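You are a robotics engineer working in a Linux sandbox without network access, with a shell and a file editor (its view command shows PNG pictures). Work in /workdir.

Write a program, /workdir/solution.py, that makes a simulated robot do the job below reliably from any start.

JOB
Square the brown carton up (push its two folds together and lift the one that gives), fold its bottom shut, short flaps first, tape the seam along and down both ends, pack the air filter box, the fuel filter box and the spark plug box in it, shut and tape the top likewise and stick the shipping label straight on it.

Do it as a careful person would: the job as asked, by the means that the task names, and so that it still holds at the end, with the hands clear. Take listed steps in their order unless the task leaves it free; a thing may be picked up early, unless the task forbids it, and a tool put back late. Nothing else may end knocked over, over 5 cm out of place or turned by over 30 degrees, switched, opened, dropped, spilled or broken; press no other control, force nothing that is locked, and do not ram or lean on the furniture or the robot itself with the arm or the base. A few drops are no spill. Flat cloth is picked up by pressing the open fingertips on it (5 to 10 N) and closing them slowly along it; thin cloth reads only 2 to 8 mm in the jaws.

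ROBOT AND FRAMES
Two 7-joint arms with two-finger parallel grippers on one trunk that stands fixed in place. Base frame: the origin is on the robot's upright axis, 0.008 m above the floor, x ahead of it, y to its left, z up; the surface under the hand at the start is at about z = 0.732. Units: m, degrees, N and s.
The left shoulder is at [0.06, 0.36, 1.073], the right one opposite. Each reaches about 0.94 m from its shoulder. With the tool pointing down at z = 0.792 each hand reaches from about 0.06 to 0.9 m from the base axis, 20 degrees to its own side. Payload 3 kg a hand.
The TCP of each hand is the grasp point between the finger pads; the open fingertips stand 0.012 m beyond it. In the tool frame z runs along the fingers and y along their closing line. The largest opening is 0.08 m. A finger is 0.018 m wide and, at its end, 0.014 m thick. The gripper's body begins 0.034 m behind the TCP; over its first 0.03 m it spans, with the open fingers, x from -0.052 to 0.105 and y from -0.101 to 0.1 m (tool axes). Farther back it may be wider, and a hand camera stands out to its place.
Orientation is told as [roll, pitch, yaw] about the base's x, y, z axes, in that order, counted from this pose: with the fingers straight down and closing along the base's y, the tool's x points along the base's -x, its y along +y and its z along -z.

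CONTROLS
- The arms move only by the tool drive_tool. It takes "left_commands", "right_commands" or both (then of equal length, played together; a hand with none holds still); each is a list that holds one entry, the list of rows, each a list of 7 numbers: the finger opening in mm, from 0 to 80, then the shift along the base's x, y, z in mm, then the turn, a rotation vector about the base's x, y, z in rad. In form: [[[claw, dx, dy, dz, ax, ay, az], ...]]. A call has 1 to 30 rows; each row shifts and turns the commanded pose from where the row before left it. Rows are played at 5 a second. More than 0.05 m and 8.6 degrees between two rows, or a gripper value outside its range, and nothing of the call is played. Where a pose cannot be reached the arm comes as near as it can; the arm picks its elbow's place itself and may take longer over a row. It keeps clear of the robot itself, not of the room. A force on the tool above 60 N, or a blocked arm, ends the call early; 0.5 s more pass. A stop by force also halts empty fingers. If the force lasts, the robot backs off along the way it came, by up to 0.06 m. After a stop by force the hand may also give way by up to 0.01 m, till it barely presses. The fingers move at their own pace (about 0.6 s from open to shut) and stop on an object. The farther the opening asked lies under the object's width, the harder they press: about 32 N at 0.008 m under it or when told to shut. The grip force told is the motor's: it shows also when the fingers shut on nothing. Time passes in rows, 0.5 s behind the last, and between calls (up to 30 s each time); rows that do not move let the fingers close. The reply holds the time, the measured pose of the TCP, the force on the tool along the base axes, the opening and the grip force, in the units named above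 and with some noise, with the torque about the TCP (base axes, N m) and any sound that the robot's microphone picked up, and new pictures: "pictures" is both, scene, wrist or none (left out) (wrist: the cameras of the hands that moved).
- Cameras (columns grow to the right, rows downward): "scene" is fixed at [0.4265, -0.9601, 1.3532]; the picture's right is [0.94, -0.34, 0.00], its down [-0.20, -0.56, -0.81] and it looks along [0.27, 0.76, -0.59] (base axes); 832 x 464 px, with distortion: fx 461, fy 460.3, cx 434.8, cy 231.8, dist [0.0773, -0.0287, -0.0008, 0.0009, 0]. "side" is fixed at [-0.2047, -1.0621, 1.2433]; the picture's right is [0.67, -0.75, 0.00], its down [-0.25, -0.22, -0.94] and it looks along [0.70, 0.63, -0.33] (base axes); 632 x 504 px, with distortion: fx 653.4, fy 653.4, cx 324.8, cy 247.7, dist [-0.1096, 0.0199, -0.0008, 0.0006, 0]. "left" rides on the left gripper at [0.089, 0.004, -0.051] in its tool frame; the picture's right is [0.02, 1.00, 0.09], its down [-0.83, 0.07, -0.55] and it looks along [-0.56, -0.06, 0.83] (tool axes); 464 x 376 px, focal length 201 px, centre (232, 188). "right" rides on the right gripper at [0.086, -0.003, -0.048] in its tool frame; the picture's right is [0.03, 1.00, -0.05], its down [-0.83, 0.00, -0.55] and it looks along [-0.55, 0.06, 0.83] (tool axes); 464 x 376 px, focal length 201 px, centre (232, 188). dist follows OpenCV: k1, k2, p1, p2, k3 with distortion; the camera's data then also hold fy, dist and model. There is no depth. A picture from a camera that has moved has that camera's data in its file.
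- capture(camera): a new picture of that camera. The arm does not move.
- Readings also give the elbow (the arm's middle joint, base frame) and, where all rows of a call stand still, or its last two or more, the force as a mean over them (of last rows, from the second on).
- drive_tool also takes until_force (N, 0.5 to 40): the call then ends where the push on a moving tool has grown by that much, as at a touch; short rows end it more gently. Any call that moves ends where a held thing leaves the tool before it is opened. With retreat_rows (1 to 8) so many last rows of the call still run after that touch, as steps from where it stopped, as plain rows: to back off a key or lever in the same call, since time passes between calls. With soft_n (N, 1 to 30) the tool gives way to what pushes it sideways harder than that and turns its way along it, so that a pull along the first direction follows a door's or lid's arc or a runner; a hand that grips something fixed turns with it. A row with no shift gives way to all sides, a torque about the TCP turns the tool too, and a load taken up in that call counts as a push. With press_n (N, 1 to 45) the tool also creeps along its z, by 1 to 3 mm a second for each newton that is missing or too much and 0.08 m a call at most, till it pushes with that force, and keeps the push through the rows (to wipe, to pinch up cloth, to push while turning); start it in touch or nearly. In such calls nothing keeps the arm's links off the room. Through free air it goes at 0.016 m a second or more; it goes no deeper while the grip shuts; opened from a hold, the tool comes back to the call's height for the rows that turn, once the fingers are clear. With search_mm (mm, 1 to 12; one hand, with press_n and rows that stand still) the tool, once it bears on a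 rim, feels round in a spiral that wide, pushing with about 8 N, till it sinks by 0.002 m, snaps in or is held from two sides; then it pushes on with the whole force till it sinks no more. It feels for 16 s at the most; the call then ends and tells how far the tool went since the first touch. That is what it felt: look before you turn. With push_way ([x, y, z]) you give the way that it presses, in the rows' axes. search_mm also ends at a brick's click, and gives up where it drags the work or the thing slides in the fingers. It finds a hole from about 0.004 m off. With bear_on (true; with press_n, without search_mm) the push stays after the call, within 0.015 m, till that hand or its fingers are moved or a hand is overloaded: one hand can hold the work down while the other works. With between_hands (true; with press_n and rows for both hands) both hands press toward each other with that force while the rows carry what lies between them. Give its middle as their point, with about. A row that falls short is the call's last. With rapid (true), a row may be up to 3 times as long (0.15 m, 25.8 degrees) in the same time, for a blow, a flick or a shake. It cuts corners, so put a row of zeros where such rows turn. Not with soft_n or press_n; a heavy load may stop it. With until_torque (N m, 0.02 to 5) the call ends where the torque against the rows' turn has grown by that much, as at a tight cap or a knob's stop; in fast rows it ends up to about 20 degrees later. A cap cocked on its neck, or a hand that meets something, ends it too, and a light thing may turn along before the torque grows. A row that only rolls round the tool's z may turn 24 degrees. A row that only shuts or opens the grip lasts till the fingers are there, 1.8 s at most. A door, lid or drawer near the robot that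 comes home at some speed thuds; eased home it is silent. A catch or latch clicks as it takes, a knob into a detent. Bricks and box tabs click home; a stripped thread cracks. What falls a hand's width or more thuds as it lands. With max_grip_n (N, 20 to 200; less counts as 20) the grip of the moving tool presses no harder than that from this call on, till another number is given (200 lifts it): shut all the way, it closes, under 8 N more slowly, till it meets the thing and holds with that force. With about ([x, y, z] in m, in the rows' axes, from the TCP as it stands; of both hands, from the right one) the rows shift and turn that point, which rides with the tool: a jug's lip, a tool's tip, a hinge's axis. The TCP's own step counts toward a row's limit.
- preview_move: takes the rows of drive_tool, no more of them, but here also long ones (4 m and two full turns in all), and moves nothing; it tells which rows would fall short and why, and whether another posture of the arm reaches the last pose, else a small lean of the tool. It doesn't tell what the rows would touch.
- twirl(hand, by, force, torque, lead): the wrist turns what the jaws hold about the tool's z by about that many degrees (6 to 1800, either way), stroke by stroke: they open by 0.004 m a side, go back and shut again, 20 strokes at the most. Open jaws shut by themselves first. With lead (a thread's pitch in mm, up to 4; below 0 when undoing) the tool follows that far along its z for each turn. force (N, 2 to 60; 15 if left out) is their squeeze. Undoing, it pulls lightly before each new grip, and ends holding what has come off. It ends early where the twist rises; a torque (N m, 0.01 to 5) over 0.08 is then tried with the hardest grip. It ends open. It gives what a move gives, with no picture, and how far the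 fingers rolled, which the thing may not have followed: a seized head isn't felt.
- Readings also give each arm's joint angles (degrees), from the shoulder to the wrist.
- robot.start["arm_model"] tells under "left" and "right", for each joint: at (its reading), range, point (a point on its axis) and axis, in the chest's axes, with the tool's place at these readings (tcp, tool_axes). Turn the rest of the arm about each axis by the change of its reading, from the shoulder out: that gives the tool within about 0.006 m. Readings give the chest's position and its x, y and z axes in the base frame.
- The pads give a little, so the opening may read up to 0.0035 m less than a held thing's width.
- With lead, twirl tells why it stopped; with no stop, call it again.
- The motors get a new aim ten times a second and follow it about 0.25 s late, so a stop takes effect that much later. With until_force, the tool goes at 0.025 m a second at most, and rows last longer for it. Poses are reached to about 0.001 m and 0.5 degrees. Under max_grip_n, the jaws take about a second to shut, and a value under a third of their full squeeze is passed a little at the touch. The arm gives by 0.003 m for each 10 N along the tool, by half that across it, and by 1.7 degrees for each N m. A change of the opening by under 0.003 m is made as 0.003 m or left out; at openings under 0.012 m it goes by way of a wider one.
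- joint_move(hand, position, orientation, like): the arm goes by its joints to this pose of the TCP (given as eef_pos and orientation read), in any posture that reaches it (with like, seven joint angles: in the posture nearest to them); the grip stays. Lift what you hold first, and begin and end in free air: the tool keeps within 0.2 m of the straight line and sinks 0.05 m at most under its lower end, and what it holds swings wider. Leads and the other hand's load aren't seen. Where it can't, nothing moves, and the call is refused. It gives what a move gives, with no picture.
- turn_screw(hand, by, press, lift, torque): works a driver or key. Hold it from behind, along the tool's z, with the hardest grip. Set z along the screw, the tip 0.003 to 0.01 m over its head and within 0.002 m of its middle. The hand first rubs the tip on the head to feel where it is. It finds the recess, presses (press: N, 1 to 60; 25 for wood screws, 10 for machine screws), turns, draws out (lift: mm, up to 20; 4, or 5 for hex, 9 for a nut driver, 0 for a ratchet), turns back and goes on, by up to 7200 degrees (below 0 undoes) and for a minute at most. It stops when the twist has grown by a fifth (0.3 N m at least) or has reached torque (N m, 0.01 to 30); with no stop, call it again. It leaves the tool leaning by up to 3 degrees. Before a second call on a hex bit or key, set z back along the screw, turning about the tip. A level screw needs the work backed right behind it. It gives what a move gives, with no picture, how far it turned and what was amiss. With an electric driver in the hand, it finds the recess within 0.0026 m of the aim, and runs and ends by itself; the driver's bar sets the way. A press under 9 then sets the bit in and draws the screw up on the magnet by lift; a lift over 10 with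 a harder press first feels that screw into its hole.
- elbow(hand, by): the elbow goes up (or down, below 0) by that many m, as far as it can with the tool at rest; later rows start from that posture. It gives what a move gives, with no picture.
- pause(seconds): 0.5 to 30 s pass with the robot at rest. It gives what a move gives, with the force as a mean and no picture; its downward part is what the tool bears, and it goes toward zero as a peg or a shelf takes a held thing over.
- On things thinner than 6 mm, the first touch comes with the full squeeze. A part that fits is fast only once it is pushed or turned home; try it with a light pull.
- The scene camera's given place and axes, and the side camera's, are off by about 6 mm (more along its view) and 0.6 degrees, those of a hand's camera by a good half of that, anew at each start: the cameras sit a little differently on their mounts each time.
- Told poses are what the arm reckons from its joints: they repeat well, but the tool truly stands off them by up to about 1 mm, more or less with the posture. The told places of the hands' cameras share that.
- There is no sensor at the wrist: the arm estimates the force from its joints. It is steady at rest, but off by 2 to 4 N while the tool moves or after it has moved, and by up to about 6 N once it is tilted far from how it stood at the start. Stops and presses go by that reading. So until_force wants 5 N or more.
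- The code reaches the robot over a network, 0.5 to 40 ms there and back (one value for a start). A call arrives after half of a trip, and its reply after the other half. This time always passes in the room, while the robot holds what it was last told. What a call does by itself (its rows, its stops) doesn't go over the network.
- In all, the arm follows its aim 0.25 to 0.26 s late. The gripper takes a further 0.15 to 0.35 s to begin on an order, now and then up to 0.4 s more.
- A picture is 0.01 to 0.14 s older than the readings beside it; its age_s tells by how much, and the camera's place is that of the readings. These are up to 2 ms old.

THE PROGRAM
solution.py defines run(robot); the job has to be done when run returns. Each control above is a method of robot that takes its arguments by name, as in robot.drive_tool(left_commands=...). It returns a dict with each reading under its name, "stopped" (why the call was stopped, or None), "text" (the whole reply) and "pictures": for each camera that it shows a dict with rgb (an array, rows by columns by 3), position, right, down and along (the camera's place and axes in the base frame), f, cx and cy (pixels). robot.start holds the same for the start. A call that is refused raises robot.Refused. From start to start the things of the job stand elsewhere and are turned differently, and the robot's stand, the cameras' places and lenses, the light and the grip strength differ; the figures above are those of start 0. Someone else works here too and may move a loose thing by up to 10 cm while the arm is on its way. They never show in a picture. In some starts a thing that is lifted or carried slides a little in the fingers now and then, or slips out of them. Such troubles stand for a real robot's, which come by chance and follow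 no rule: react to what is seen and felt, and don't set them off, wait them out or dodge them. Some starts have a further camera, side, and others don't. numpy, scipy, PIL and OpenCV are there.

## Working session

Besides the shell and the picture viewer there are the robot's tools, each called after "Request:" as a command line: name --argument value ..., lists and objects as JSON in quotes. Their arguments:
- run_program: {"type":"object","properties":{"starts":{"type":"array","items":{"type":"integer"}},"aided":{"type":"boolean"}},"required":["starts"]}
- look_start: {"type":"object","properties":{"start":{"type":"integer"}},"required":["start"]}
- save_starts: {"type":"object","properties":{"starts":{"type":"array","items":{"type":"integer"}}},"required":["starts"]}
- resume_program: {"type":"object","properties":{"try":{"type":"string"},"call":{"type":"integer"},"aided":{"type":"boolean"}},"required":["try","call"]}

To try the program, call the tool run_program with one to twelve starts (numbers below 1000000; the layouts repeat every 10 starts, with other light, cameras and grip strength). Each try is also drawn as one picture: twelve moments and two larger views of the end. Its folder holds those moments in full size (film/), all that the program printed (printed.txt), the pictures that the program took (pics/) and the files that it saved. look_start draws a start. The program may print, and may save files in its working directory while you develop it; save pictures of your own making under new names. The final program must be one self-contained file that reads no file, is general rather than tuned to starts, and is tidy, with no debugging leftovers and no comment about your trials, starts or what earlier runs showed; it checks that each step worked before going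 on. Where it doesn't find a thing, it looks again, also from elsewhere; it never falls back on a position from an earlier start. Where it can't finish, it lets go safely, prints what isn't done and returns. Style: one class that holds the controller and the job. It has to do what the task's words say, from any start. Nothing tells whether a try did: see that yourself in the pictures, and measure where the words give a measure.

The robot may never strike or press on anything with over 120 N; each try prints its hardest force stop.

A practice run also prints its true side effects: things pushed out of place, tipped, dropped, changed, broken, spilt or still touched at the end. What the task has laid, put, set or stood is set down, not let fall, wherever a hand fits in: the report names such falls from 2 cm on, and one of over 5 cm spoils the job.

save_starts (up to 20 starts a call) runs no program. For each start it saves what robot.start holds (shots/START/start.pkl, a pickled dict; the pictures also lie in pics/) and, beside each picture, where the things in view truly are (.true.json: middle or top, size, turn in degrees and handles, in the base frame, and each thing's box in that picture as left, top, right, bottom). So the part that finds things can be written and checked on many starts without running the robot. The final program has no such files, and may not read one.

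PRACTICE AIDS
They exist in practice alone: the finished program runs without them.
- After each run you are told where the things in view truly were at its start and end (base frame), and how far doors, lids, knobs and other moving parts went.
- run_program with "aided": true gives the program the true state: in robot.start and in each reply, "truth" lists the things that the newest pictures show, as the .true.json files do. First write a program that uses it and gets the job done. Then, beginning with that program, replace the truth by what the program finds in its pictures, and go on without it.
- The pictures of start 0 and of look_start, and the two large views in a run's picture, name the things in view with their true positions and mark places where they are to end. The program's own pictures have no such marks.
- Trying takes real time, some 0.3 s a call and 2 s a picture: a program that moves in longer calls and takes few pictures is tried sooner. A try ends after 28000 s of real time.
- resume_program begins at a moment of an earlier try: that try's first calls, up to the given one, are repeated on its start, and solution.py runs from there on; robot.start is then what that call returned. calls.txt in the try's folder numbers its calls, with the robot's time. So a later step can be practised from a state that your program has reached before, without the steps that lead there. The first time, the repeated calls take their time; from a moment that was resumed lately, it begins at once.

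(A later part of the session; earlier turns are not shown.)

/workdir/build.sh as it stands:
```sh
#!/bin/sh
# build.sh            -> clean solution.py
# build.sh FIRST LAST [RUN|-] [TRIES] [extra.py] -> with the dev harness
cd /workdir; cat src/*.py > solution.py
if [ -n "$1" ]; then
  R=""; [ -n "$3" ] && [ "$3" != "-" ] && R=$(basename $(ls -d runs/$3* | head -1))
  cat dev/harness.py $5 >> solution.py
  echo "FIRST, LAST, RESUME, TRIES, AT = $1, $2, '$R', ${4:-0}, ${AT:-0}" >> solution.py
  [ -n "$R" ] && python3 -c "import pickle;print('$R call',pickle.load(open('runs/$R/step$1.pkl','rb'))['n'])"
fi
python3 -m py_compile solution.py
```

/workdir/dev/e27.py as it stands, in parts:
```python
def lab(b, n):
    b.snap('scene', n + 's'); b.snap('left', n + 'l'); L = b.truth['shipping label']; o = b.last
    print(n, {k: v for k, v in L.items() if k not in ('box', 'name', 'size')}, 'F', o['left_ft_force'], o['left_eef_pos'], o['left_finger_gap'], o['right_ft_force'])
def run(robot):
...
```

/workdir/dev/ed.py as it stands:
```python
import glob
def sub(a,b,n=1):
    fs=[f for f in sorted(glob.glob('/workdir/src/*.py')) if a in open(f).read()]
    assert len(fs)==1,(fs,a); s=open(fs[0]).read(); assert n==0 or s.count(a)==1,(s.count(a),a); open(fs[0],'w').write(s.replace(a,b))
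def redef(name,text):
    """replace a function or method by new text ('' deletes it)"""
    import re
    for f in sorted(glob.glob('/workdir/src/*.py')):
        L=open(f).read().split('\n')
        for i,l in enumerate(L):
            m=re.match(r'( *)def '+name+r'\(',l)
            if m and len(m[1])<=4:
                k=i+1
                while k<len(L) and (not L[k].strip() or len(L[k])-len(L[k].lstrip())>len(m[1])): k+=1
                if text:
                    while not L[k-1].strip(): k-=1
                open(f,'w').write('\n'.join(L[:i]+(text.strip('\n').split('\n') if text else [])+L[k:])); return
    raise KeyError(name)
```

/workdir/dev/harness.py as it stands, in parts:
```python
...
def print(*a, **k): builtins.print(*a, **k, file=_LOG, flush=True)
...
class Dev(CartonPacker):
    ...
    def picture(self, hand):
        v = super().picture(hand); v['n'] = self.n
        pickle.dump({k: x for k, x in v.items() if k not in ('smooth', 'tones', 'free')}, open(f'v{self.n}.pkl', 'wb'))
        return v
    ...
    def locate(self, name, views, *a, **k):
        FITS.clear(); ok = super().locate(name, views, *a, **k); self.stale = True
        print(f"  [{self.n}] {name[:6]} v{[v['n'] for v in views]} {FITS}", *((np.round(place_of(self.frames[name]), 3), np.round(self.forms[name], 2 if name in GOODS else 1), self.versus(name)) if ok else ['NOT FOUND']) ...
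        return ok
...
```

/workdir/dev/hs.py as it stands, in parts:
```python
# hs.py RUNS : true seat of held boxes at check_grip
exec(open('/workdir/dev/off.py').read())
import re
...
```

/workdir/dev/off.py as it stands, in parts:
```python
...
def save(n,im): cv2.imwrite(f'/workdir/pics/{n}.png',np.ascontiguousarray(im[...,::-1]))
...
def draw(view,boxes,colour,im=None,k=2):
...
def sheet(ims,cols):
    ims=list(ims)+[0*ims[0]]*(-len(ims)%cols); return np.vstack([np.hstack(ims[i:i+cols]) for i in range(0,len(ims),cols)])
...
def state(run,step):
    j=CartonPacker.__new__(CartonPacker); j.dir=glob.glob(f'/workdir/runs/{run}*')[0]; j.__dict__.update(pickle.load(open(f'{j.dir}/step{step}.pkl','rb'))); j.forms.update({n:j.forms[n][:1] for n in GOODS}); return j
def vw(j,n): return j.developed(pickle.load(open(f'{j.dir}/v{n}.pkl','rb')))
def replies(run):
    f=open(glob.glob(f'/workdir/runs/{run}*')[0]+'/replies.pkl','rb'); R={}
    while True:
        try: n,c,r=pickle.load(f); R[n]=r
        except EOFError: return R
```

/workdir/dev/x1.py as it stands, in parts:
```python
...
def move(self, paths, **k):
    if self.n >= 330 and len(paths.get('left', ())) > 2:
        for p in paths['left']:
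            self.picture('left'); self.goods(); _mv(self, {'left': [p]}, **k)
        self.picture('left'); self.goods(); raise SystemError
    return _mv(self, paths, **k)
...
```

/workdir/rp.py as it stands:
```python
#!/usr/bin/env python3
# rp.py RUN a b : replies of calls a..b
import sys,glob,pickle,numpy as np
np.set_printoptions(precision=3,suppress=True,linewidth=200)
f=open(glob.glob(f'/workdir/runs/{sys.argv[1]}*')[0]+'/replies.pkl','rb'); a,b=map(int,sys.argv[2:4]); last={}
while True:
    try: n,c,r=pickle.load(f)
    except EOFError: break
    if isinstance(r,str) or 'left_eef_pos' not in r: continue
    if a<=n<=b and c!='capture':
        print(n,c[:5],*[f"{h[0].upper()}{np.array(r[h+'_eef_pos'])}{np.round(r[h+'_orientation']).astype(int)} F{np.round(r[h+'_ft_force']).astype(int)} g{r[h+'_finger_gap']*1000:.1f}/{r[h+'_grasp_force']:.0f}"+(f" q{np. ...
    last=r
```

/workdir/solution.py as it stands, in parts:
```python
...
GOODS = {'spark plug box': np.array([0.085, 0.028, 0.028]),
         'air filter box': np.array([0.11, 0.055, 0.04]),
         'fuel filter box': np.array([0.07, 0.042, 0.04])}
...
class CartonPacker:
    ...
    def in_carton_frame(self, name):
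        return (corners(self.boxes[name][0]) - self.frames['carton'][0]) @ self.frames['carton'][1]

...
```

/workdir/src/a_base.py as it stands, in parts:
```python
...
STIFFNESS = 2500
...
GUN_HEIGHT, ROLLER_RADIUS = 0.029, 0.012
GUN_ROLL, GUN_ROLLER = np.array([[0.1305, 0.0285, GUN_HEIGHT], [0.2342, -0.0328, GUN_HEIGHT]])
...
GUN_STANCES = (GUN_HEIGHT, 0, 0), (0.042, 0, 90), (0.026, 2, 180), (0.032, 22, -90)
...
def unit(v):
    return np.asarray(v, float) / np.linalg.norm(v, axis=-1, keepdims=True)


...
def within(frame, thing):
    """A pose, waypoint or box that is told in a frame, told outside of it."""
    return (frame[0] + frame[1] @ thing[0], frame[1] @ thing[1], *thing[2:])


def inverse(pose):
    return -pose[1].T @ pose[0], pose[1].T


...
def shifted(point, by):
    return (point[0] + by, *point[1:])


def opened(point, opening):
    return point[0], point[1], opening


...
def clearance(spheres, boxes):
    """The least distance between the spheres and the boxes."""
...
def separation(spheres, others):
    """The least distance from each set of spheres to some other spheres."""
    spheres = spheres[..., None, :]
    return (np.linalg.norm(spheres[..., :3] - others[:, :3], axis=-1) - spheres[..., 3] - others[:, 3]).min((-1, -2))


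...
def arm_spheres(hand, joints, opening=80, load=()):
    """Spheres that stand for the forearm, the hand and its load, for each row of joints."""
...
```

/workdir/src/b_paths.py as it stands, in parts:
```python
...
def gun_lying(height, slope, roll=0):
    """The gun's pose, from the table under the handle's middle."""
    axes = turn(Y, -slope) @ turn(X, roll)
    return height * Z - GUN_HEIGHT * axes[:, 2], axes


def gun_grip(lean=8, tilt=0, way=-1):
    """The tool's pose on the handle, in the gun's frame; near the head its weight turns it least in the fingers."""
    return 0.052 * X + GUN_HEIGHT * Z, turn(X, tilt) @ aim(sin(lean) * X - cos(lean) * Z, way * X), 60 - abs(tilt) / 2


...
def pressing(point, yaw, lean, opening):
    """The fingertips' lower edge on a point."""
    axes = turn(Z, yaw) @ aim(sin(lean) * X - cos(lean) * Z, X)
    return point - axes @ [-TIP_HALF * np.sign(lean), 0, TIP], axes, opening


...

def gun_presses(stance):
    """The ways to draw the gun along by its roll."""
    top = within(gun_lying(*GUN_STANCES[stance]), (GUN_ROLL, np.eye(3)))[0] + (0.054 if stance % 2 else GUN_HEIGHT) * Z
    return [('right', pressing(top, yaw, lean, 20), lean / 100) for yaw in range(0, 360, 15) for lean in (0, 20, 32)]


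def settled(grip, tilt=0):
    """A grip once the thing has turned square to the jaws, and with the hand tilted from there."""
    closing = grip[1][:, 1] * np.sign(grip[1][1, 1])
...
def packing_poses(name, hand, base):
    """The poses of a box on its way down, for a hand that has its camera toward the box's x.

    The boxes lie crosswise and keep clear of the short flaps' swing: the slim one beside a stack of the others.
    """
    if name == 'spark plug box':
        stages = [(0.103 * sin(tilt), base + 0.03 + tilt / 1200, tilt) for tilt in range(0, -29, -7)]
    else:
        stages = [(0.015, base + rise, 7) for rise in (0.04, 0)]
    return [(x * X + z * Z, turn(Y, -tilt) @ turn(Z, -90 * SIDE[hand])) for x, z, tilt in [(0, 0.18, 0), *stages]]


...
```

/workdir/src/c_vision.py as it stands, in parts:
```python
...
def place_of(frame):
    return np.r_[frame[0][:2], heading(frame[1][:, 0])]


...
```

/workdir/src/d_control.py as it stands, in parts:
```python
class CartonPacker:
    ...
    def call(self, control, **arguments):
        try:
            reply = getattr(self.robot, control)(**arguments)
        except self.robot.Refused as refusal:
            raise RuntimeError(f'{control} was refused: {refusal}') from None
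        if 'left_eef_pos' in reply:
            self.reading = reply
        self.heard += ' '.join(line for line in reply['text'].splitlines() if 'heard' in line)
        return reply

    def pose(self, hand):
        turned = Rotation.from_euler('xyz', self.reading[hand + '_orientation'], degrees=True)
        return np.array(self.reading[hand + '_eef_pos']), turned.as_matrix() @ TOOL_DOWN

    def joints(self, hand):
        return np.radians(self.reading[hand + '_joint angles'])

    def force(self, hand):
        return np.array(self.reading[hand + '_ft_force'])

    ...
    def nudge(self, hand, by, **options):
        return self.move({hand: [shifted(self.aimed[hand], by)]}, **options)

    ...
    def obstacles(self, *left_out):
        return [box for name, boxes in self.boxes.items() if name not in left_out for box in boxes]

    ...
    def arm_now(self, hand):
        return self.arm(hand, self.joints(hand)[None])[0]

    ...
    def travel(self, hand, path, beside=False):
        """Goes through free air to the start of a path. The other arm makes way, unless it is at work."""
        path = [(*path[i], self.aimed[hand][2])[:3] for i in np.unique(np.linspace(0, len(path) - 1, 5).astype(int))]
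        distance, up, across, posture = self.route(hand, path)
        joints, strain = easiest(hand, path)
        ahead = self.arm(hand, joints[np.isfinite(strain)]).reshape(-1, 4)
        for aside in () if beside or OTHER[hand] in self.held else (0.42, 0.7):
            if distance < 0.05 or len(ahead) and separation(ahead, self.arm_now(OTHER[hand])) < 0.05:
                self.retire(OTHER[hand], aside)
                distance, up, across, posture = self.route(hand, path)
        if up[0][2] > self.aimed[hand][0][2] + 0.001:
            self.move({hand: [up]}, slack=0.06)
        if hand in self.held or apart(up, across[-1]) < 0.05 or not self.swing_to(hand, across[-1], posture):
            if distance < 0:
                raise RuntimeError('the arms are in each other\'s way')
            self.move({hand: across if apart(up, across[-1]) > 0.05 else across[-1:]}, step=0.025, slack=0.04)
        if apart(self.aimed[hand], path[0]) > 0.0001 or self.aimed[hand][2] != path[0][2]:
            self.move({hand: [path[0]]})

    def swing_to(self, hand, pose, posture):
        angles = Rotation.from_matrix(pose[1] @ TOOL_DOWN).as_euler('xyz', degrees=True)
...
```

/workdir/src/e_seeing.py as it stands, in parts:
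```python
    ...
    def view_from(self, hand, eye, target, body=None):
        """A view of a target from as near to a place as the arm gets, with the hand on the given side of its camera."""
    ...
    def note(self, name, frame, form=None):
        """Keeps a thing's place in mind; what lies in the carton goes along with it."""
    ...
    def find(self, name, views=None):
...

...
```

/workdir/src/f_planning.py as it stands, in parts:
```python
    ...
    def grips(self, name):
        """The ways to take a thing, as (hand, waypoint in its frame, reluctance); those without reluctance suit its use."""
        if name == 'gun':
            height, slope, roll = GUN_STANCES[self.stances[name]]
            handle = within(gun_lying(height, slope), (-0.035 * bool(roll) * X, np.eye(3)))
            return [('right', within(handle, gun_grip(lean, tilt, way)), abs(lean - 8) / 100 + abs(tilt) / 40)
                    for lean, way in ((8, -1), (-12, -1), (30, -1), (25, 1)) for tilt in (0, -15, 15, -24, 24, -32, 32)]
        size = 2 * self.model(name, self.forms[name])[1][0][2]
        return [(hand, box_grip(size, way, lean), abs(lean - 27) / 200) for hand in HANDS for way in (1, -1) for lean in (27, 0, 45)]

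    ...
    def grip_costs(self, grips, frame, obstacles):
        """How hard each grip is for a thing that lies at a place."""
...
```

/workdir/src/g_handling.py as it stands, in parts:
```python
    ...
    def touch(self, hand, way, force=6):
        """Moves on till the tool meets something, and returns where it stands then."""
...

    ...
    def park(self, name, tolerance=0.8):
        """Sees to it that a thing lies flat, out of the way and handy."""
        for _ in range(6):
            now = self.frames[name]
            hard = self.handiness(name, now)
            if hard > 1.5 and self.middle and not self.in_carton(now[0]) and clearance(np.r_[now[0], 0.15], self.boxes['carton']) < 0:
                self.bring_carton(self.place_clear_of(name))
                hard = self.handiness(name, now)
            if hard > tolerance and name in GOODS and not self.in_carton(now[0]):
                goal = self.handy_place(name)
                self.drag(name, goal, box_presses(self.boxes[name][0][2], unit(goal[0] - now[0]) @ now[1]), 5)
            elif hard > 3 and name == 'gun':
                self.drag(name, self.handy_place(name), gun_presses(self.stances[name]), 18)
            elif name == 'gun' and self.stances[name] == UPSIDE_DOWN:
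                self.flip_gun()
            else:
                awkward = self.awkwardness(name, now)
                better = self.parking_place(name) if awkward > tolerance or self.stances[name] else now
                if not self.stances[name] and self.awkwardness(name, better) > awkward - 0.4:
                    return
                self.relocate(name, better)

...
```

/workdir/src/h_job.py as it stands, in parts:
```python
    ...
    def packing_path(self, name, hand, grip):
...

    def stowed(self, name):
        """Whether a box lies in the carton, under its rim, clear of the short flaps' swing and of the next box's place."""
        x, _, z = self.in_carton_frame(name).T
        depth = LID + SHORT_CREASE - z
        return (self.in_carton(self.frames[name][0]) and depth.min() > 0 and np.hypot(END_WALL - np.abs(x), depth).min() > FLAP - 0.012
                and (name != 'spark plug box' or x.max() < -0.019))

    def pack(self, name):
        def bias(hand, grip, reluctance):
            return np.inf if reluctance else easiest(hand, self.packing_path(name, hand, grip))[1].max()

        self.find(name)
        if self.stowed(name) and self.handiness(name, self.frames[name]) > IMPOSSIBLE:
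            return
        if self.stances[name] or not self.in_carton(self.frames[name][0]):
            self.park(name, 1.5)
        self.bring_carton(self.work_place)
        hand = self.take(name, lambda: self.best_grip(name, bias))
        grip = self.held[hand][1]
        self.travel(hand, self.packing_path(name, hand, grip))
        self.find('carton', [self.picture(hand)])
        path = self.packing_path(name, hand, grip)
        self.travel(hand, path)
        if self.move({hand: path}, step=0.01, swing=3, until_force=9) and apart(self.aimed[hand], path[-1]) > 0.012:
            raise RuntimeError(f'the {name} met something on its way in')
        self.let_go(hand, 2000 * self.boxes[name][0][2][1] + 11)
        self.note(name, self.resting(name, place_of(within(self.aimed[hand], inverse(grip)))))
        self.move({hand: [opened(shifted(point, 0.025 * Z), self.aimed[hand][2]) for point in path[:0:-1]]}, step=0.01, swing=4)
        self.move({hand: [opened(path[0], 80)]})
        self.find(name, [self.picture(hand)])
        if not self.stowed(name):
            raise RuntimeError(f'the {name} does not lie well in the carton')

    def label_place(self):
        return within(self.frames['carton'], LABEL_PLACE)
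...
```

```bash
cd /workdir && ./rp.py 109_start106 382 382 q; cat > /tmp/a.py <<'E'
exec(open('/workdir/dev/off.py').read())
for run,n in (('109_start106',382),('109_start100',459),('109_start103',405),('109_start108',409),('109_start109',539)):
    j=state(run,13); R=replies(run); j.reading=R[n]
    F=j.frames['carton']; S=arm_spheres('left',j.joints('left')[None],54)[0]
    d=[(round(clearance(s[None],[b])*1000),i,k) for i,s in enumerate(S) for k,b in enumerate(j.boxes['carton'])]
    print(run,'sep',separation(S,j.arm_now('right')).round(3),j.forms['carton'],sorted(d)[:5],within(inverse(F),j.pose('left'))[0])
    print('  ',((S[[0,1,19,20,21,22],:3]-F[0])@F[1]).round(3).tolist())
E
python3 /tmp/a.py
```

```text
382 drive L[ 0.661 -0.12   0.798][-9 27 76] F[ 0  1 -1] g53.6/4 q[22 56 19 84 17 26 93] R[ 0.45 -0.42  1.04][0 0 0] F[0 0 0] g80.2/0 q[ -7 -25  -2 149  -1  56  -8] stopped in row 18 (left hand): the force on the to
109_start106 sep 0.281 [ 91.779 -55.286  -1.181 -51.652  -1.487] [(-12, 1, 7), (-7, 0, 10), (-2, 6, 4), (3, 7, 4), (4, 6, 3)] [ 0.016 -0.016  0.052]
   [[-0.098, 0.083, 0.219], [-0.088, 0.158, 0.181], [0.053, 0.046, 0.178], [-0.002, 0.048, 0.175], [-0.009, 0.071, 0.219], [-0.015, 0.094, 0.262]]
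109_start100 sep 0.244 [ 92.149 -55.48   -1.811 -52.7    -0.957] [(-9, 1, 7), (-8, 0, 10), (-2, 6, 4), (3, 6, 3), (3, 7, 4)] [ 0.014 -0.016  0.05 ]
   [[-0.096, 0.09, 0.215], [-0.079, 0.165, 0.178], [0.053, 0.047, 0.176], [-0.002, 0.049, 0.173], [-0.008, 0.072, 0.217], [-0.014, 0.095, 0.261]]
109_start103 sep 0.306 [ 92.224 -54.841  -1.577 -52.023  -1.772] [(-15, 1, 7), (-3, 0, 10), (-1, 6, 4), (2, 6, 3), (3, 7, 4)] [ 0.014 -0.015  0.048]
   [[-0.098, 0.066, 0.225], [-0.106, 0.141, 0.185], [0.052, 0.046, 0.174], [-0.003, 0.048, 0.171], [-0.009, 0.071, 0.215], [-0.015, 0.094, 0.259]]
109_start108 sep 0.286 [ 92.062 -55.055   9.431 -50.949  -0.848] [(-16, 1, 7), (-6, 7, 4), (-5, 6, 4), (-1, 0, 10), (-1, 6, 3)] [ 0.015 -0.015  0.044]
   [[-0.094, 0.059, 0.226], [-0.112, 0.132, 0.186], [0.054, 0.046, 0.17], [-0.001, 0.049, 0.167], [-0.007, 0.071, 0.211], [-0.013, 0.094, 0.255]]
109_start109 sep 0.29 [ 91.573 -55.003  -1.679 -47.219  -1.597] [(-19, 1, 7), (-2, 0, 10), (0, 6, 4), (2, 6, 3), (4, 7, 4)] [ 0.013 -0.015  0.045]
   [[-0.097, 0.06, 0.225], [-0.112, 0.134, 0.185], [0.052, 0.046, 0.17], [-0.003, 0.048, 0.167], [-0.009, 0.071, 0.211], [-0.014, 0.094, 0.256]]
```

```bash
cd /workdir && grep -A10 "^def packing_poses" runs/100_start38/solution.py | tail -5; grep -l "leant" runs/09[7-9]*/log.txt runs/10[0-8]*/log.txt; cat > /tmp/a.py <<'E'
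exec(open('/workdir/dev/off.py').read())
for d in sorted(glob.glob('/workdir/runs/09[7-9]*/step15.pkl')+glob.glob('/workdir/runs/10*/step15.pkl')):
    run=d.split('/')[3]
    try:
        j=state(run,13); x=j.in_carton_frame('spark plug box'); j2=state(run,15)
        print(run,x[:,0].min().round(3),x[:,0].max().round(3),x[:,1].mean().round(3),[(j2.in_carton_frame(n)[:,0].min().round(3).item(),j2.in_carton_frame(n)[:,0].max().round(3).item()) for n in list(GOODS)[1:]])
    except Exception as e: print(run,e.__class__)
E
python3 /tmp/a.py; awk '/^STEP 12/,/^STEP 15/' runs/109_start101/log.txt | grep -v "F[0-9]* *\[.hardest" | cut -c1-130 | tr -s ' '
```

```text
        stages = [(0.103 * sin(tilt), base + 0.03 + tilt / 1200, tilt) for tilt in range(0, -29, -7)]
    else:
        stages = [(np.clip(beside, 0.003, 0.012), base + rise, -2) for rise in (0.04, 0)]
    return [(x * X + z * Z, turn(Y, -tilt) @ turn(Z, -90 * SIDE[hand])) for x, z, tilt in [(0, 0.18, 0), *stages]]

097_start20 -0.066 -0.035 0.008 [(-0.027, 0.025), (-0.014, 0.025)]
097_start32 -0.068 -0.039 0.001 [(-0.024, 0.029), (-0.019, 0.021)]
097_start36 -0.066 -0.035 0.001 [(-0.028, 0.025), (-0.016, 0.023)]
099_start33 <class 'FileNotFoundError'>
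100_start31 -0.064 -0.035 -0.002 [(-0.024, 0.027), (-0.016, 0.023)]
100_start38 -0.065 -0.034 0.001 [(-0.023, 0.03), (-0.016, 0.024)]
109_start100 -0.07 -0.04 0.004 [(-0.014, 0.038), (-0.009, 0.031)]
109_start101 -0.064 -0.037 0.001 [(-0.013, 0.038), (-0.007, 0.032)]
109_start103 -0.068 -0.037 0.004 [(-0.011, 0.046), (-0.011, 0.032)]
109_start104 -0.065 -0.034 0.003 [(-0.011, 0.045), (-0.008, 0.033)]
109_start106 -0.07 -0.04 0.001 [(-0.011, 0.047), (-0.009, 0.033)]
109_start108 -0.064 -0.036 0.002 [(-0.011, 0.042), (-0.01, 0.03)]
STEP 12 packing the spark plug box (call 357, t 781, cpu 27)
 [361] spark v[359, 361] [0.92] [ 0.685 0.119 -67.263] [0.91] 
 [364] spark v[364] [1.0] [ 0.684 0.12 -66.732] [0.91] 
 [374] drive_tool F2 stopped in row 5 (right hand): the held thing left the tool; the commanded pose is now the measured one ['h
pack: it slipped out of the fingers
 [381] spark v[378, 381] [0.98] [ 0.689 0.118 -70.361] [0.91] 
 [383] spark v[383] [0.75, 0.75, 0.28] [ 0.687 0.117 -71.985] [0.91] 
 [395] carton v[395] [0.84] [ 0.65 -0.126 -8.339] [ 91.4 -55.1 -1.1 -51.1 -0.7] 
 [397] release spa 25.6 gap 25.6 F 2.9
 [401] spark v[401] [0.95] [ 0.6 -0.117 -99.799] [0.91] 
STEP 13 packing the air filter box (call 401, t 853, cpu 29)
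 [405] air fi v[403, 405] [0.92] [ 0.828 0.096 -80.222] [0.91] 
 [407] air fi v[407] [1.0] [ 0.828 0.094 -80.343] [0.91] 
 [424] carton v[424] [0.77, 0.16] [ 0.652 -0.124 -9.168] [ 92.3 -57.6 2. -51.1 -1.1] 
 [426] drive_tool F1 stopped in row 18 (left hand): the force on the tool changed by as much as was asked; the commanded pose no
 [426] release air 50.3 gap 50.3 F 3.5
 [430] air fi v[430] [1.0] [ 0.665 -0.121 -99.525] [0.91] 
STEP 14 packing the fuel filter box (call 430, t 905, cpu 30)
 [436] fuel f v[434, 436] [0.97] [ 0.538 -0.647 -23.112] [0.91] 
 [439] fuel f v[439] [1.0] [ 0.539 -0.647 -22.998] [0.91] 
 [451] carton v[451] [0.77, 0.15] [ 0.652 -0.125 -8.383] [ 91.7 -57.6 0.1 -55.1 4.7] 
 [453] release fue 38.2 gap 38.5 F 2.3
 [457] fuel f v[457] [0.98] [ 0.664 -0.127 81.266] [0.91] 
STEP 15 folding the short top flaps (call 457, t 952, cpu 31)
```

```bash
cd /workdir && grep -n -m1 -B3 "met something over" runs/109_start105/log.txt | cut -c1-120; grep -n -m1 -B3 -A6 "met something over" runs/109_start102/log.txt | cut -c1-120; cat > /tmp/a.py <<'E'
exec(open('/workdir/dev/off.py').read())
for run in ('109_start105','109_start102'):
    j=state(run,1); G=j.grips('gun'); c=j.grip_costs(G,j.frames['gun'],j.obstacles('gun')); print(run,j.table,place_of(j.frames['gun']),c.reshape(4,7).round(1))
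    R=replies(run)
    for n,r in R.items():
        if not isinstance(r,str) and r.get('stopped') and 'right' in r['stopped'] and n>60:
            j.reading=r; print(n,within(inverse(j.frames['gun']),j.pose('right')),j.force('right'),r['text'][-300:]); break
E
python3 /tmp/a.py
```

```text
30-  [105] spark  v[105] [0.86] [   0.706    0.335 -113.659] [1.05] 
31-  [109] gun v[107, 109] [0.84] [  0.859  -0.525 -27.346] [] 
32-  [111] gun v[111] [0.92] [  0.861  -0.525 -27.623] [] 
33:clear_away: the fingers met something over the gun
38-  [133] fuel f v[133] [0.89] [ 0.684  0.36  24.699] [0.93] 
39-  [137] gun v[135, 137] [0.98] [  0.879  -0.47  -15.405] [] 
40-  [139] gun v[139] [1.0] [  0.884  -0.469 -15.648] [] 
41:clear_away: the fingers met something over the gun
42-  [148] gun v[145, 148] [0.98] [  0.882  -0.471 -14.857] [] 
43-  [150] gun v[150] [1.0] [  0.886  -0.47  -15.19 ] [] 
44-   [152] drive_tool F4  ['right hand out of reach, approached as far as the arm can: row 1 (row 1: the arm is stretch
45-clear_away: the gun cannot be got at
46-  [161] gun v[158, 161] [0.98] [  0.882  -0.472 -14.814] [] 
47-  [163] gun v[163] [1.0] [  0.886  -0.471 -15.332] [] 
109_start105 0.7404 [  0.857  -0.524 -28.073] [[inf inf inf inf inf inf inf]
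 [inf inf inf inf inf inf inf]
 [0.3 1.5 0.6 inf 0.8 inf 1.2]
 [0.7 inf 0.6 inf 0.8 inf 1.1]]
113 (array([0.055, 0.001, 0.039]), array([[-0.874, -0.009,  0.486],
       [-0.009,  1.   ,  0.003],
       [-0.486, -0.002, -0.874]])) [-1.5  1.7  2.5] of: [90.0, -250.0]
chest position: [-0.0001, 0.0001, 1.0732]
chest axes: [[1.0, 0.0, 0.0001], [0.0, 1.0, -0.0001], [-0.0001, 0.0001, 1.0]]
stopped in row 1 (right hand): the force on the tool changed by as much as was asked; the commanded pose now lies on the row's line, as far along as the tool got
109_start102 0.7431 [  0.88   -0.47  -15.567] [[inf inf inf inf inf inf inf]
 [inf inf inf inf inf inf inf]
 [1.7 inf 1.5 inf 1.7 inf 2.4]
 [inf inf inf inf inf inf inf]]
141 (array([0.055, 0.002, 0.042]), array([[-0.871,  0.007,  0.491],
       [ 0.132,  0.966,  0.221],
       [-0.473,  0.258, -0.843]])) [ 0.3 -1.8  1.8] z of: [120.0, -220.0]
chest position: [-0.0001, 0.0, 1.0731]
chest axes: [[1.0, 0.0, 0.0001], [0.0, 1.0, -0.0001], [-0.0001, 0.0001, 1.0]]
stopped in row 1 (right hand): the force on the tool changed by as much as was asked; the commanded pose now lies on the row's line, as far along as the tool got
```

```bash
cd /workdir && cat > lg2.sh <<'E'
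#!/bin/sh
# lg2.sh RUN a b : log lines of steps a..b
awk "/^STEP $2 /,/^STEP $(($3+1)) /" /workdir/runs/$1*/log.txt | grep -v "F[0-9]* *\[.hardest" | sed 's/the force on the tool changed by as much as was asked; the commanded pose now l*i*/TOUCH/; s/out of reach, approached as far as the arm can/OOR/' | tr -s ' ' | cut -c1-${W:-140}
E
chmod +x lg2.sh; ./lg2.sh 109_start107 1 1; ./lg2.sh 109_start107 12 12 | head -16; echo; ./lg2.sh 109_start109 1 1 | grep -i "fuel\|drag";  W=190 ./lg2.sh 109_start109 14 14 | head -24
```

```text
STEP 1 making room (call 34, t 67, cpu 14)
 [38] fuel f v[36, 38] [0.99] [ 0.64 0.331 -71.939] [1.05] 
 [40] fuel f v[40] [1.0] [ 0.641 0.332 -71.87 ] [1.06] 
 [54] release fue 44.7 gap 44.6 F 3.7
 [57] fuel f v[57] [1.0] [ 0.709 0.36 -72.086] [1.06] 
 [62] air fi v[60, 62] [1.0] [ 0.59 0.195 -115.613] [1.06] 
 [64] air fi v[64] [1.0] [ 0.591 0.195 -115.506] [1.07] 
 [78] release air 58.6 gap 58.6 F 3.8
 [81] air fi v[81] [1.0] [ 0.564 0.336 -115.623] [1.07] 
 [86] gun v[84, 86] [0.94] [ 0.893 -0.533 76.773] [] 
 [88] gun v[88] [1.0] [ 0.892 -0.531 77.342] [] 
 [96] gun v[96] [1.0] [ 0.892 -0.531 77.295] [] 
 [106] gun v[106] [0.99] [ 0.805 -0.527 46.777] [] 
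 [110] spark v[108, 110] [0.92] [ 0.894 0.14 -48.3 ] [1.06] 
 [110] drag spa to [ 0.883 0.101 -48.3 ]
 [113] spark v[113] [1.0] [ 0.894 0.141 -47.687] [1.08] 
 [122] spark v[122] [0.0, 1.0, 0.52] [ 0.895 0.14 -47.73 ] [1.08] 
 [122] drag spa to [ 0.884 0.102 -47.73 ]
 [124] spark v[124] [1.0] [ 0.895 0.14 -47.607] [1.08] 
 [133] spark v[133] [0.0, 1.0, 0.76] [ 0.895 0.138 -47.734] [1.07] 
 [133] drag spa to [ 0.885 0.1 -47.734]
 [135] spark v[135] [1.0] [ 0.895 0.139 -47.681] [1.08] 
 [144] spark v[144] [0.0, 1.0, 0.52] [ 0.895 0.137 -47.719] [1.08] 
 [144] drag spa to [ 0.885 0.098 -47.719]
 [146] spark v[146] [1.0] [ 0.895 0.136 -47.139] [1.08] 
 [155] spark v[155] [0.0, 1.0, 0.52] [ 0.895 0.137 -47.072] [1.08] 
 [155] drag spa to [ 0.885 0.098 -47.072]
 [157] spark v[157] [1.0] [ 0.895 0.137 -47.365] [1.08] 
 [166] spark v[166] [0.0, 1.0, 0.52] [ 0.895 0.137 -46.95 ] [1.08] 
 [166] drag spa to [ 0.885 0.098 -46.95 ]
 [168] spark v[168] [1.0] [ 0.895 0.136 -47.386] [1.08] 
 [177] spark v[177] [0.0, 1.0, 0.52] [ 0.895 0.137 -47.52 ] [1.08] 
STEP 2 drawing the carton near (call 177, t 282, cpu 29)
STEP 12 packing the spark plug box (call 420, t 840, cpu 36)
 [424] spark v[422, 424] [0.89] [ 0.894 0.136 -47.849] [1.06] 
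 [430] confirm 0.91 0
 [443] carton v[440, 443] [0.88] [ 0.693 -0.148 -8.582] [ 92.2 -50.3 -0.8 -48.2 -0.3] 
 [443] drag spa to [ 0.859 0.075 -47.849]
 [445] spark v[445] [1.0] [ 0.895 0.137 -47.209] [1.08] 
 [454] spark v[454] [0.0, 0.78, 0.22] [ 0.896 0.137 -47.375] [1.07] 
 [454] drag spa to [ 0.861 0.076 -47.375]
 [456] spark v[456] [1.0] [ 0.896 0.137 -47.101] [1.08] 
 [465] spark v[465] [0.0, 0.83, 0.24] [ 0.895 0.136 -47.223] [1.07] 
 [465] drag spa to [ 0.86 0.076 -47.223]
 [467] spark v[467] [1.0] [ 0.895 0.137 -46.943] [1.08] 
 [476] spark v[476] [0.0, 0.87, 0.22] [ 0.896 0.136 -47.111] [1.07] 
 [476] drag spa to [ 0.861 0.076 -47.111]
 [478] spark v[478] [1.0] [ 0.896 0.137 -46.646] [1.08] 
 [487] spark v[487] [0.0, 0.7, 0.24] [ 0.896 0.136 -46.942] [1.07] 

 [92] fuel f v[90, 92] [0.99] [ 0.902 0.119 -57.358] [1.06] 
 [92] drag fue to [ 0.867 0.059 -57.358]
 [94] fuel f v[94] [1.0] [ 0.903 0.12 -57.166] [1.06] 
 [104] fuel f v[104] [0.0, 1.0, 0.62] [ 0.903 0.112 -57.506] [1.06] 
 [104] drag fue to [ 0.703 0.112 -57.506]
 [106] fuel f v[106] [1.0] [ 0.903 0.112 -57.345] [1.06] 
 [115] fuel f v[115] [0.0, 0.0, 0.0] NOT FOUND
 [119] fuel f v[117, 119] [0.0, 0.84, 0.0] [ 0.902 0.102 -56.751] [1.07] 
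 [119] drag fue to [ 0.762 0.102 -56.751]
 [121] fuel f v[121] [1.0] [ 0.902 0.103 -56.24 ] [1.07] 
 [130] fuel f v[130] [0.0, 1.0, 0.41] [ 0.902 0.098 -56.121] [1.06] 
 [130] drag fue to [ 0.762 0.098 -56.121]
 [132] fuel f v[132] [1.0] [ 0.902 0.098 -55.91 ] [1.06] 
 [141] fuel f v[141] [0.0, 0.98, 0.43] [ 0.901 0.09 -55.334] [1.06] 
 [141] drag fue to [ 0.873 0.062 -55.334]
 [143] fuel f v[143] [1.0] [ 0.902 0.091 -55.05 ] [1.06] 
 [152] fuel f v[152] [0.24, 1.0, 0.69] [ 0.902 0.085 -53.924] [1.06] 
 [152] drag fue to [ 0.874 0.056 -53.924]
 [154] fuel f v[154] [1.0] [ 0.901 0.084 -53.92 ] [1.07] 
 [163] fuel f v[163] [0.46, 1.0, 0.71] [ 0.901 0.059 -48.852] [1.06] 
STEP 14 packing the fuel filter box (call 543, t 1050, cpu 42)
 [547] fuel f v[545, 547] [0.76, 0.76, 0.0] [ 0.901 0.061 -48.697] [1.07] 
 [547] drag fue to [ 0.862 0.071 -48.697]
 [549] fuel f v[549] [1.0] [ 0.902 0.059 -48.34 ] [1.07] 
 [552] drive_tool F21 ['the left forearm leant on something, up to 6 N']
 [553] drive_tool F6 stopped in row 2 (left hand): TOUCH ['the left forearm leant on something, up to 6 N']
 [559] fuel f v[559] [0.11, 0.98, 0.76] [ 0.903 0.054 -48.315] [1.06] 
 [559] drag fue to [ 0.868 0.074 -48.315]
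 [561] fuel f v[561] [1.0] [ 0.903 0.054 -48.221] [1.07] 
 [563] drive_tool F4 ['the left forearm leant on something, up to 4 N']
 [564] drive_tool F4 stopped in row 8 (left hand): TOUCH ['the left forearm leant on something, up to 6 N']
 [565] drive_tool F5 ['the left forearm leant on something, up to 5 N']
 [566] drive_tool F10 ['the left forearm leant on something, up to 5 N']
 [571] fuel f v[571] [0.39, 0.92, 0.79] [ 0.903 0.051 -47.923] [1.06] 
 [577] confirm 0.37 17
 [585] carton v[581, 585] [0.89] [ 0.643 -0.114 -7.128] [ 92.2 -48.2 -1.4 -49.8 0.7] 
pack: the carton is not where it was
 [591] fuel f v[589, 591] [0.78, 0.78, 0.0] [ 0.902 0.051 -48.264] [1.06] 
 [591] drag fue to [ 0.864 0.062 -48.264]
 [593] fuel f v[593] [1.0] [ 0.903 0.051 -47.889] [1.07] 
 [603] fuel f v[603] [0.11, 1.0, 0.85] [ 0.903 0.046 -46.378] [1.06] 
 [603] drag fue to [ 0.869 0.066 -46.378]
 [605] fuel f v[605] [1.0] [ 0.903 0.047 -46.817] [1.06] 
 [607] drive_tool F5 stopped in row 2 (left hand): the force on the tool passed its limit at 60 N (the readings are from after the []
```

```bash
cd /workdir && ./rp.py 109_start107 115 120 | cut -c1-110;  ./rp.py 109_start107 447 452 | cut -c1-110; ./rp.py 109_start109 97 102 | cut -c1-110; ./rp.py 109_start109 108 113 | cut -c1-110; grep -h "drag [sfa]" -A2 runs/097*/log.txt runs/100*/log.txt | tr -s ' ' | cut -c1-100; grep -A22 "def drag(" runs/100_start38/solution.py | grep -A2 "depth ="; python3 -c "
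exec(open('/workdir/dev/off.py').read())
for r in ('109_start107','109_start109'): print(state(r,1).table)"
```

```text
115 drive L[0.877 0.168 0.802][   0   32 -138] F[ 0 -1  0] g0.0/13 R[ 0.45 -0.42  1.04][0 0 0] F[ 0  0 -1] g79
116 drive L[0.877 0.168 0.782][   0   32 -138] F[0 0 0] g0.0/13 stopped in row 9 (left hand): the force on the
117 drive 
118 drive L[0.867 0.128 0.78 ][   0   32 -138] F[ 0  0 -1] g0.0/14 
119 drive L[0.866 0.128 0.82 ][   0   32 -138] F[ 0  0 -1] g0.0/13 
120 joint L[0.804 0.138 0.96 ][  4  25 165] F[0 0 0] g0.0/14 
447 drive L[0.878 0.164 0.802][   0   32 -138] F[0 0 0] g0.0/16 R[ 0.617 -0.28   1.044][  5 -27  58] F[1 1 0] 
448 drive L[0.878 0.164 0.783][   0   32 -138] F[-1  0  1] g0.0/16 stopped in row 9 (left hand): the force on 
449 drive 
450 drive L[0.843 0.102 0.78 ][   0   32 -137] F[0 1 0] g0.0/16 
451 drive L[0.843 0.102 0.819][   0   32 -137] F[0 0 0] g0.0/16 
452 joint L[0.781 0.114 0.96 ][  4  25 163] F[0 0 0] g0.0/16 
97 drive L[0.904 0.148 0.829][   0   33 -178] F[-1  5 19] g0.0/40 R[ 0.449 -0.42   1.04 ][0 0 0] F[0 0 1] g80.
98 drive stopped in row 2 (left hand): the force on the too
99 drive 
100 drive L[0.866 0.084 0.827][   0   32 -177] F[ 0 -2  2] g0.0/40 
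101 drive L[0.866 0.084 0.867][   0   32 -177] F[ 1 -2  2] g0.0/40 
102 joint L[0.806 0.116 0.972][ -2  23 155] F[-1  0  2] g0.0/40 
108 drive L[0.903 0.142 0.829][ -1  33 168] F[-5  6 21] g0.0/41 R[ 0.45 -0.42  1.04][0 0 0] F[ 0  0 -1] g80.0/
109 drive stopped in row 3 (left hand): the force on the too
110 drive 
111 drive L[0.701 0.138 0.827][  0  32 167] F[ 0 -3  3] g0.0/41 
112 drive L[0.7   0.137 0.867][  0  32 167] F[ 0 -1  3] g0.0/41 
113 joint L[0.642 0.169 0.973][ -3  24 155] F[-1 -1  1] g0.0/42 
 [91] drag fue to [ 0.699 -0.174 170.158]
 [94] fuel f v[94] [1.0] [ 0.738 -0.163 170.325] [0.92 0. ] true at [ 0. -1. 17.9] yaw -0.3 scale 0.
 [103] fuel f v[103] [1.0] [ 0.713 -0.169 170.143] [0.93 0. ] true at [-0.5 -1.3 17.9] yaw -0.1 scal
--
 [128] drag spa to [ 0.606 -0.051 -103.109]
 [131] spark v[131] [1.0] [ 0.693 -0.001 -102.959] [0.93 0. ] true at [-1.3 -0.2 11.9] yaw -0.0 scal
 [140] spark v[140] [0.6, 1.0, 0.83] [ 0.627 -0.038 -102.657] [0.93 0. ] true at [-1.1 -0.5 11.9] ya
--
 [77] drag fue to [ 0.726 0.208 -71.815]
 [80] fuel f v[80] [1.0] [ 0.794 0.189 -71.315] [1.01 0. ] true at [-1.2 -0.7 19.2] yaw 0.3 scale 1.
 [89] fuel f v[89] [1.0] [ 0.73 0.207 -71.819] [1.01 0. ] true at [-1.3 0.3 19.2] yaw -0.2 scale 1.0
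--
 [59] drag fue to [ 0.726 0.106 -21.469]
 [62] fuel f v[62] [1.0] [ 0.797 0.106 -21.739] [0.98 0. ] true at [-0.6 -0.7 18.4] yaw -0.3 scale 0
 [71] fuel f v[71] [1.0] [ 0.739 0.106 -21.528] [0.97 0. ] true at [-1. -1.6 18.4] yaw 0.5 scale 0.9
--
 [76] drag spa to [ 0.884 0.103 -48.391]
 [79] spark v[79] [1.0] [ 0.894 0.141 -47.565] [1.07] true at [ 0.3 -0.7 14.9] yaw -0.4 scale 1.071 
 [88] spark v[88] [1.0] [ 0.884 0.103 -47.596] [1.07] true at [ 0. -0.6 14.9] yaw -0.4 scale 1.071 t
--
 [95] drag fue to [ 0.814 -0.201 -73.473]
 [98] fuel f v[98] [1.0] [ 0.884 -0.201 -73.253] [0.95] true at [ 0.3 0.1 19. ] yaw 0.3 scale 0.957 
 [107] fuel f v[107] [1.0] [ 0.815 -0.2 -73.479] [0.95] true at [ 0.1 0.3 19. ] yaw 0.5 scale 0.957 
--
 [80] drag fue to [ 0.867 0.059 -57.279]
 [82] fuel f v[82] [1.0] [ 0.902 0.12 -57.134] [1.07] true at [ 0.8 -0.1 21.4] yaw 0.1 scale 1.071 t
 [92] fuel f v[92] [1.0] [ 0.867 0.058 -57.1 ] [1.07] true at [ 1. -0.5 21.4] yaw 0.1 scale 1.071 ti
        depth = self.touch(hand, -0.03 * Z, force)[2] - path[0][0][2] - 0.002
        self.move({hand: [shifted(point, depth * Z) for point in path]}, step=0.01, swing=2)
        self.nudge(hand, 0.04 * Z, step=0.01)
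0.738
0.7394
```

```bash
cd /workdir && cat > /tmp/a.py <<'E'
exec(open('/workdir/dev/off.py').read())
j=state('109_start109',1); F=j.frames['feeder']; print(place_of(F))
for ns in ([90,92],[94],[104],[117,119],[141],[163],[545,547]):
    ok=j.locate('feeder',[vw(j,n) for n in ns]); print(ns,ok,place_of(j.frames['feeder']))
j.note('feeder',F); j.reading=replies('109_start109')[97]; S=arm_spheres('left',j.joints('left')[None],0)[0]
print(sorted((round(clearance(s[None],b)*1000),i,k) for i,s in enumerate(S) for k,b in j.boxes.items())[:4])
R=replies('109_start107')
for n in (115,116,117,118,447,448,449,450): print(n,R[n]['left_eef_pos'],R[n]['left_ft_force'],R[n]['left_orientation'])
R=replies('100_start37')
for n in range(81,86): print(n,R[n]['left_eef_pos'],R[n]['left_ft_force'],R[n]['left_orientation'])
R=replies('100_start39')
for n in range(85,90): print(n,R[n]['left_eef_pos'],R[n]['left_ft_force'],R[n]['left_orientation'])
E
python3 /tmp/a.py
```

```text
[0.843 0.24  1.675]
[90, 92] True [0.842 0.241 1.635]
[94] True [0.844 0.24  1.697]
[104] True [ 0.854  0.22  -4.615]
[117, 119] True [ 0.854  0.213 -8.307]
[141] True [  0.857   0.202 -10.822]
[163] True [  0.863   0.174 -17.427]
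[545, 547] True [  0.861   0.176 -17.288]
[(21, 23, 'feeder'), (25, 24, 'feeder'), (32, 25, 'feeder'), (37, 23, 'fuel filter box')]
115 [0.8771, 0.1682, 0.802] [0.2, -0.7, -0.5] [0.0, 32.3, -137.9]
116 [0.8768, 0.1676, 0.7824] [0.2, 0.1, 0.4] [0.0, 32.3, -137.9]
117 [0.8768, 0.1675, 0.7824] [0.4, 0.3, 1.7] [0.0, 32.3, -137.9]
118 [0.8667, 0.1282, 0.7799] [0.5, 0.0, -0.7] [-0.1, 31.6, -138.3]
447 [0.8776, 0.1639, 0.8024] [-0.5, 0.2, 0.2] [-0.2, 31.8, -137.5]
448 [0.8779, 0.164, 0.7826] [-0.8, 0.1, 1.3] [-0.2, 31.8, -137.5]
449 [0.8778, 0.1638, 0.7826] [-4.0, 0.3, 5.6] [-0.2, 31.8, -137.5]
450 [0.8432, 0.1021, 0.78] [0.1, 1.0, 0.2] [0.2, 32.3, -137.3]
81 [0.8774, 0.1667, 0.8009] [0.0, -0.2, -0.1] [-0.1, 31.8, -137.7]
82 [0.8778, 0.1661, 0.7814] [1.0, -1.0, -0.4] [-0.1, 31.8, -137.7]
83 [0.8773, 0.1664, 0.7811] [0.7, -1.1, 2.2] [-0.1, 31.8, -137.7]
84 [0.8668, 0.1292, 0.7811] [-0.4, 1.1, 3.2] [-0.1, 32.3, -138.2]
85 [0.8669, 0.1296, 0.8186] [-0.1, 0.5, -1.0] [-0.3, 32.3, -138.2]
85 [0.8995, 0.145, 0.8155] [-1.9, 0.2, -1.0] [-0.2, 32.2, -177.2]
86 [0.8996, 0.145, 0.796] [-0.4, -0.8, -0.6] [-0.2, 32.1, -177.2]
87 [0.8997, 0.1451, 0.7956] [-1.5, 0.4, 2.4] [-0.2, 32.2, -177.2]
88 [0.8648, 0.0844, 0.7953] [1.4, -0.1, 4.4] [0.1, 32.0, -177.1]
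89 [0.8642, 0.084, 0.8331] [-1.0, -0.6, -0.4] [0.1, 31.8, -177.1]
```

```bash
cd /workdir && cat > /tmp/a.py <<'E'
exec(open('/workdir/dev/off.py').read())
j=state('109_start109',1)
save('o',sheet([draw(vw(j,n),j.boxes['feeder'],None,k=1) for n in (90,92,94)],3))
j.reading=replies('109_start109')[97]; S=arm_spheres('left',j.joints('left')[None],0)[0]; print(S[:5]); print(replies('109_start109')[97]['left_ft_torque'])
E
python3 /tmp/a.py
```

```text
[[0.729 0.188 0.964 0.056]
 [0.765 0.261 0.99  0.05 ]
 [0.701 0.277 1.034 0.04 ]
 [0.613 0.266 1.073 0.05 ]
 [0.527 0.24  1.102 0.06 ]]
[0.03, 0.2, -0.08]
```

View /workdir/pics/o.png

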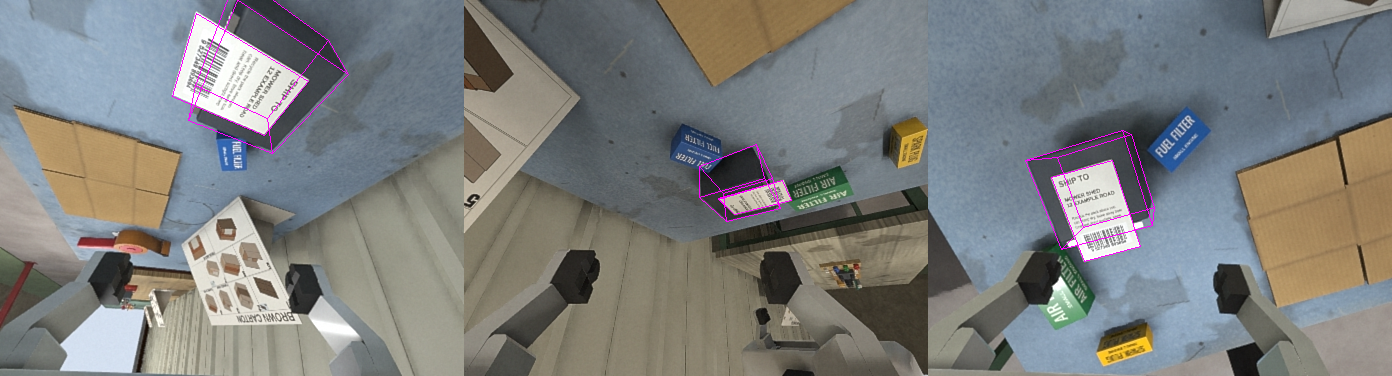

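```bash
cd /workdir && cat > /tmp/e.py <<'E'
exec(open('/workdir/dev/ed.py').read())
sub("""            self.move({hand: [path[0]]})

    def swing_to""","""            self.move({hand: [opened(self.aimed[hand], path[0][2]), path[0]]})

    def swing_to""")
sub("stages = [(0.015, base + rise, 7) for rise in (0.04, 0)]","stages = [(0.008, base + rise, 0) for rise in (0.04, 0)]")
sub("""        self.move({hand: [opened(path[0], 80)]})
        self.find(name, [self.picture(hand)])
""","""        self.move({hand: [opened(path[0], 80)]})
        self.find(name, [self.picture(hand)])
        if name == 'spark plug box' and -0.032 < self.in_carton_frame(name)[:, 0].max() < -0.009:
            self.spread_fingers(hand, self.packing_path('air filter box', hand, grip))
            self.find(name, [self.picture(hand)])
""")
sub("x.max() < -0.019))","x.max() < -0.028))")
sub("""    def pack(self, name):""","""    def spread_fingers(self, hand, path):
        \"\"\"Makes room at the end of a path into the carton by opening the empty fingers there.\"\"\"
        if not self.move({hand: [opened(point, 0) for point in path]}, step=0.01, until_force=9):
            self.move({hand: [opened(path[-1], opening) for opening in (*range(14, 71, 7), 50)]})
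        self.move({hand: [opened(path[1], 50), opened(path[0], 80)]}, step=0.015)

    def pack(self, name):""")
sub("""            handle = within(gun_lying(height, slope), (-0.035 * bool(roll) * X, np.eye(3)))
            return [('right', within(handle, gun_grip(lean, tilt, way)), abs(lean - 8) / 100 + abs(tilt) / 40)
""","""            return [('right', within(gun_lying(height, slope), shifted(gun_grip(lean, tilt, way), -0.033 * bool(roll or lean == 30) * X)),
                     abs(lean - 8) / 100 + abs(tilt) / 40)
""")
redef('gun_presses','''
def gun_presses(stance):
    """The ways to draw the gun along: by its roll, or else by its handle."""
    roll = within(gun_lying(*GUN_STANCES[stance]), (GUN_ROLL, np.eye(3)))[0] + (0.054 if stance % 2 else GUN_HEIGHT) * Z
    handle = -0.03 * X + (GUN_STANCES[stance][0] + 0.005) * Z
    return [('right', pressing(top, yaw, lean, opening), lean / 100 + reluctance) for top, opening, reluctance in ((roll, 20, 0), (handle, 0, 1))
            for yaw in range(0, 360, 15) for lean in (0, 20, 32)]
''')
E
python3 /tmp/e.py; cat > dev/x3.py <<'E'
def practise(self):
    name = 'spark plug box'; hand = 'left'
    for lean, force, opening in ((32, 5, 0), (32, 14, 0), (27, 5, 0), (27, 12, 0), (32, 6, 12)):
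        try:
            self.find(name, [self.view_from(hand, self.frames[name][0] + 0.29 * Z, self.frames[name][0])]); now = self.frames[name]
            way = unit([-0.011, -0.039, 0]) * (1 if now[0][1] > 0.125 else -1)
            half = self.boxes[name][0][2]
            P = [(hand, pressing(np.array([-(half[0] - 0.018), -(way @ now[1])[1] * (half[1] - 0.01), 2 * half[2]]), yaw, lean, opening), 0) for yaw in range(0, 360, 5)]
            c = self.grip_costs(P, now, self.obstacles(name)); print('=== lean', lean, force, opening, c.min().round(2), c.argmin() * 5)
            p = within(now, P[c.argmin()][1])
            self.travel(hand, [shifted(p, 0.02 * Z), p]); f0 = self.force(hand)
            self.touch(hand, -0.035 * Z, 5); self.nudge(hand, -(force / STIFFNESS - 0.001) * Z, hold=2); print(self.pose(hand)[0], self.force(hand) - f0)
            for i in range(4): self.nudge(hand, 0.003 * way, hold=1); print(self.pose(hand)[0], self.force(hand) - f0)
            self.nudge(hand, 0.04 * Z)
        except RuntimeError as e: print(e)
    self.find(name)
Dev.steps = lambda self: [('p', self.practise)] * 30
Dev.practise = practise
E
./build.sh 2 2 109_start107 1 dev/x3.py
```

```text
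109_start107 call 177
```

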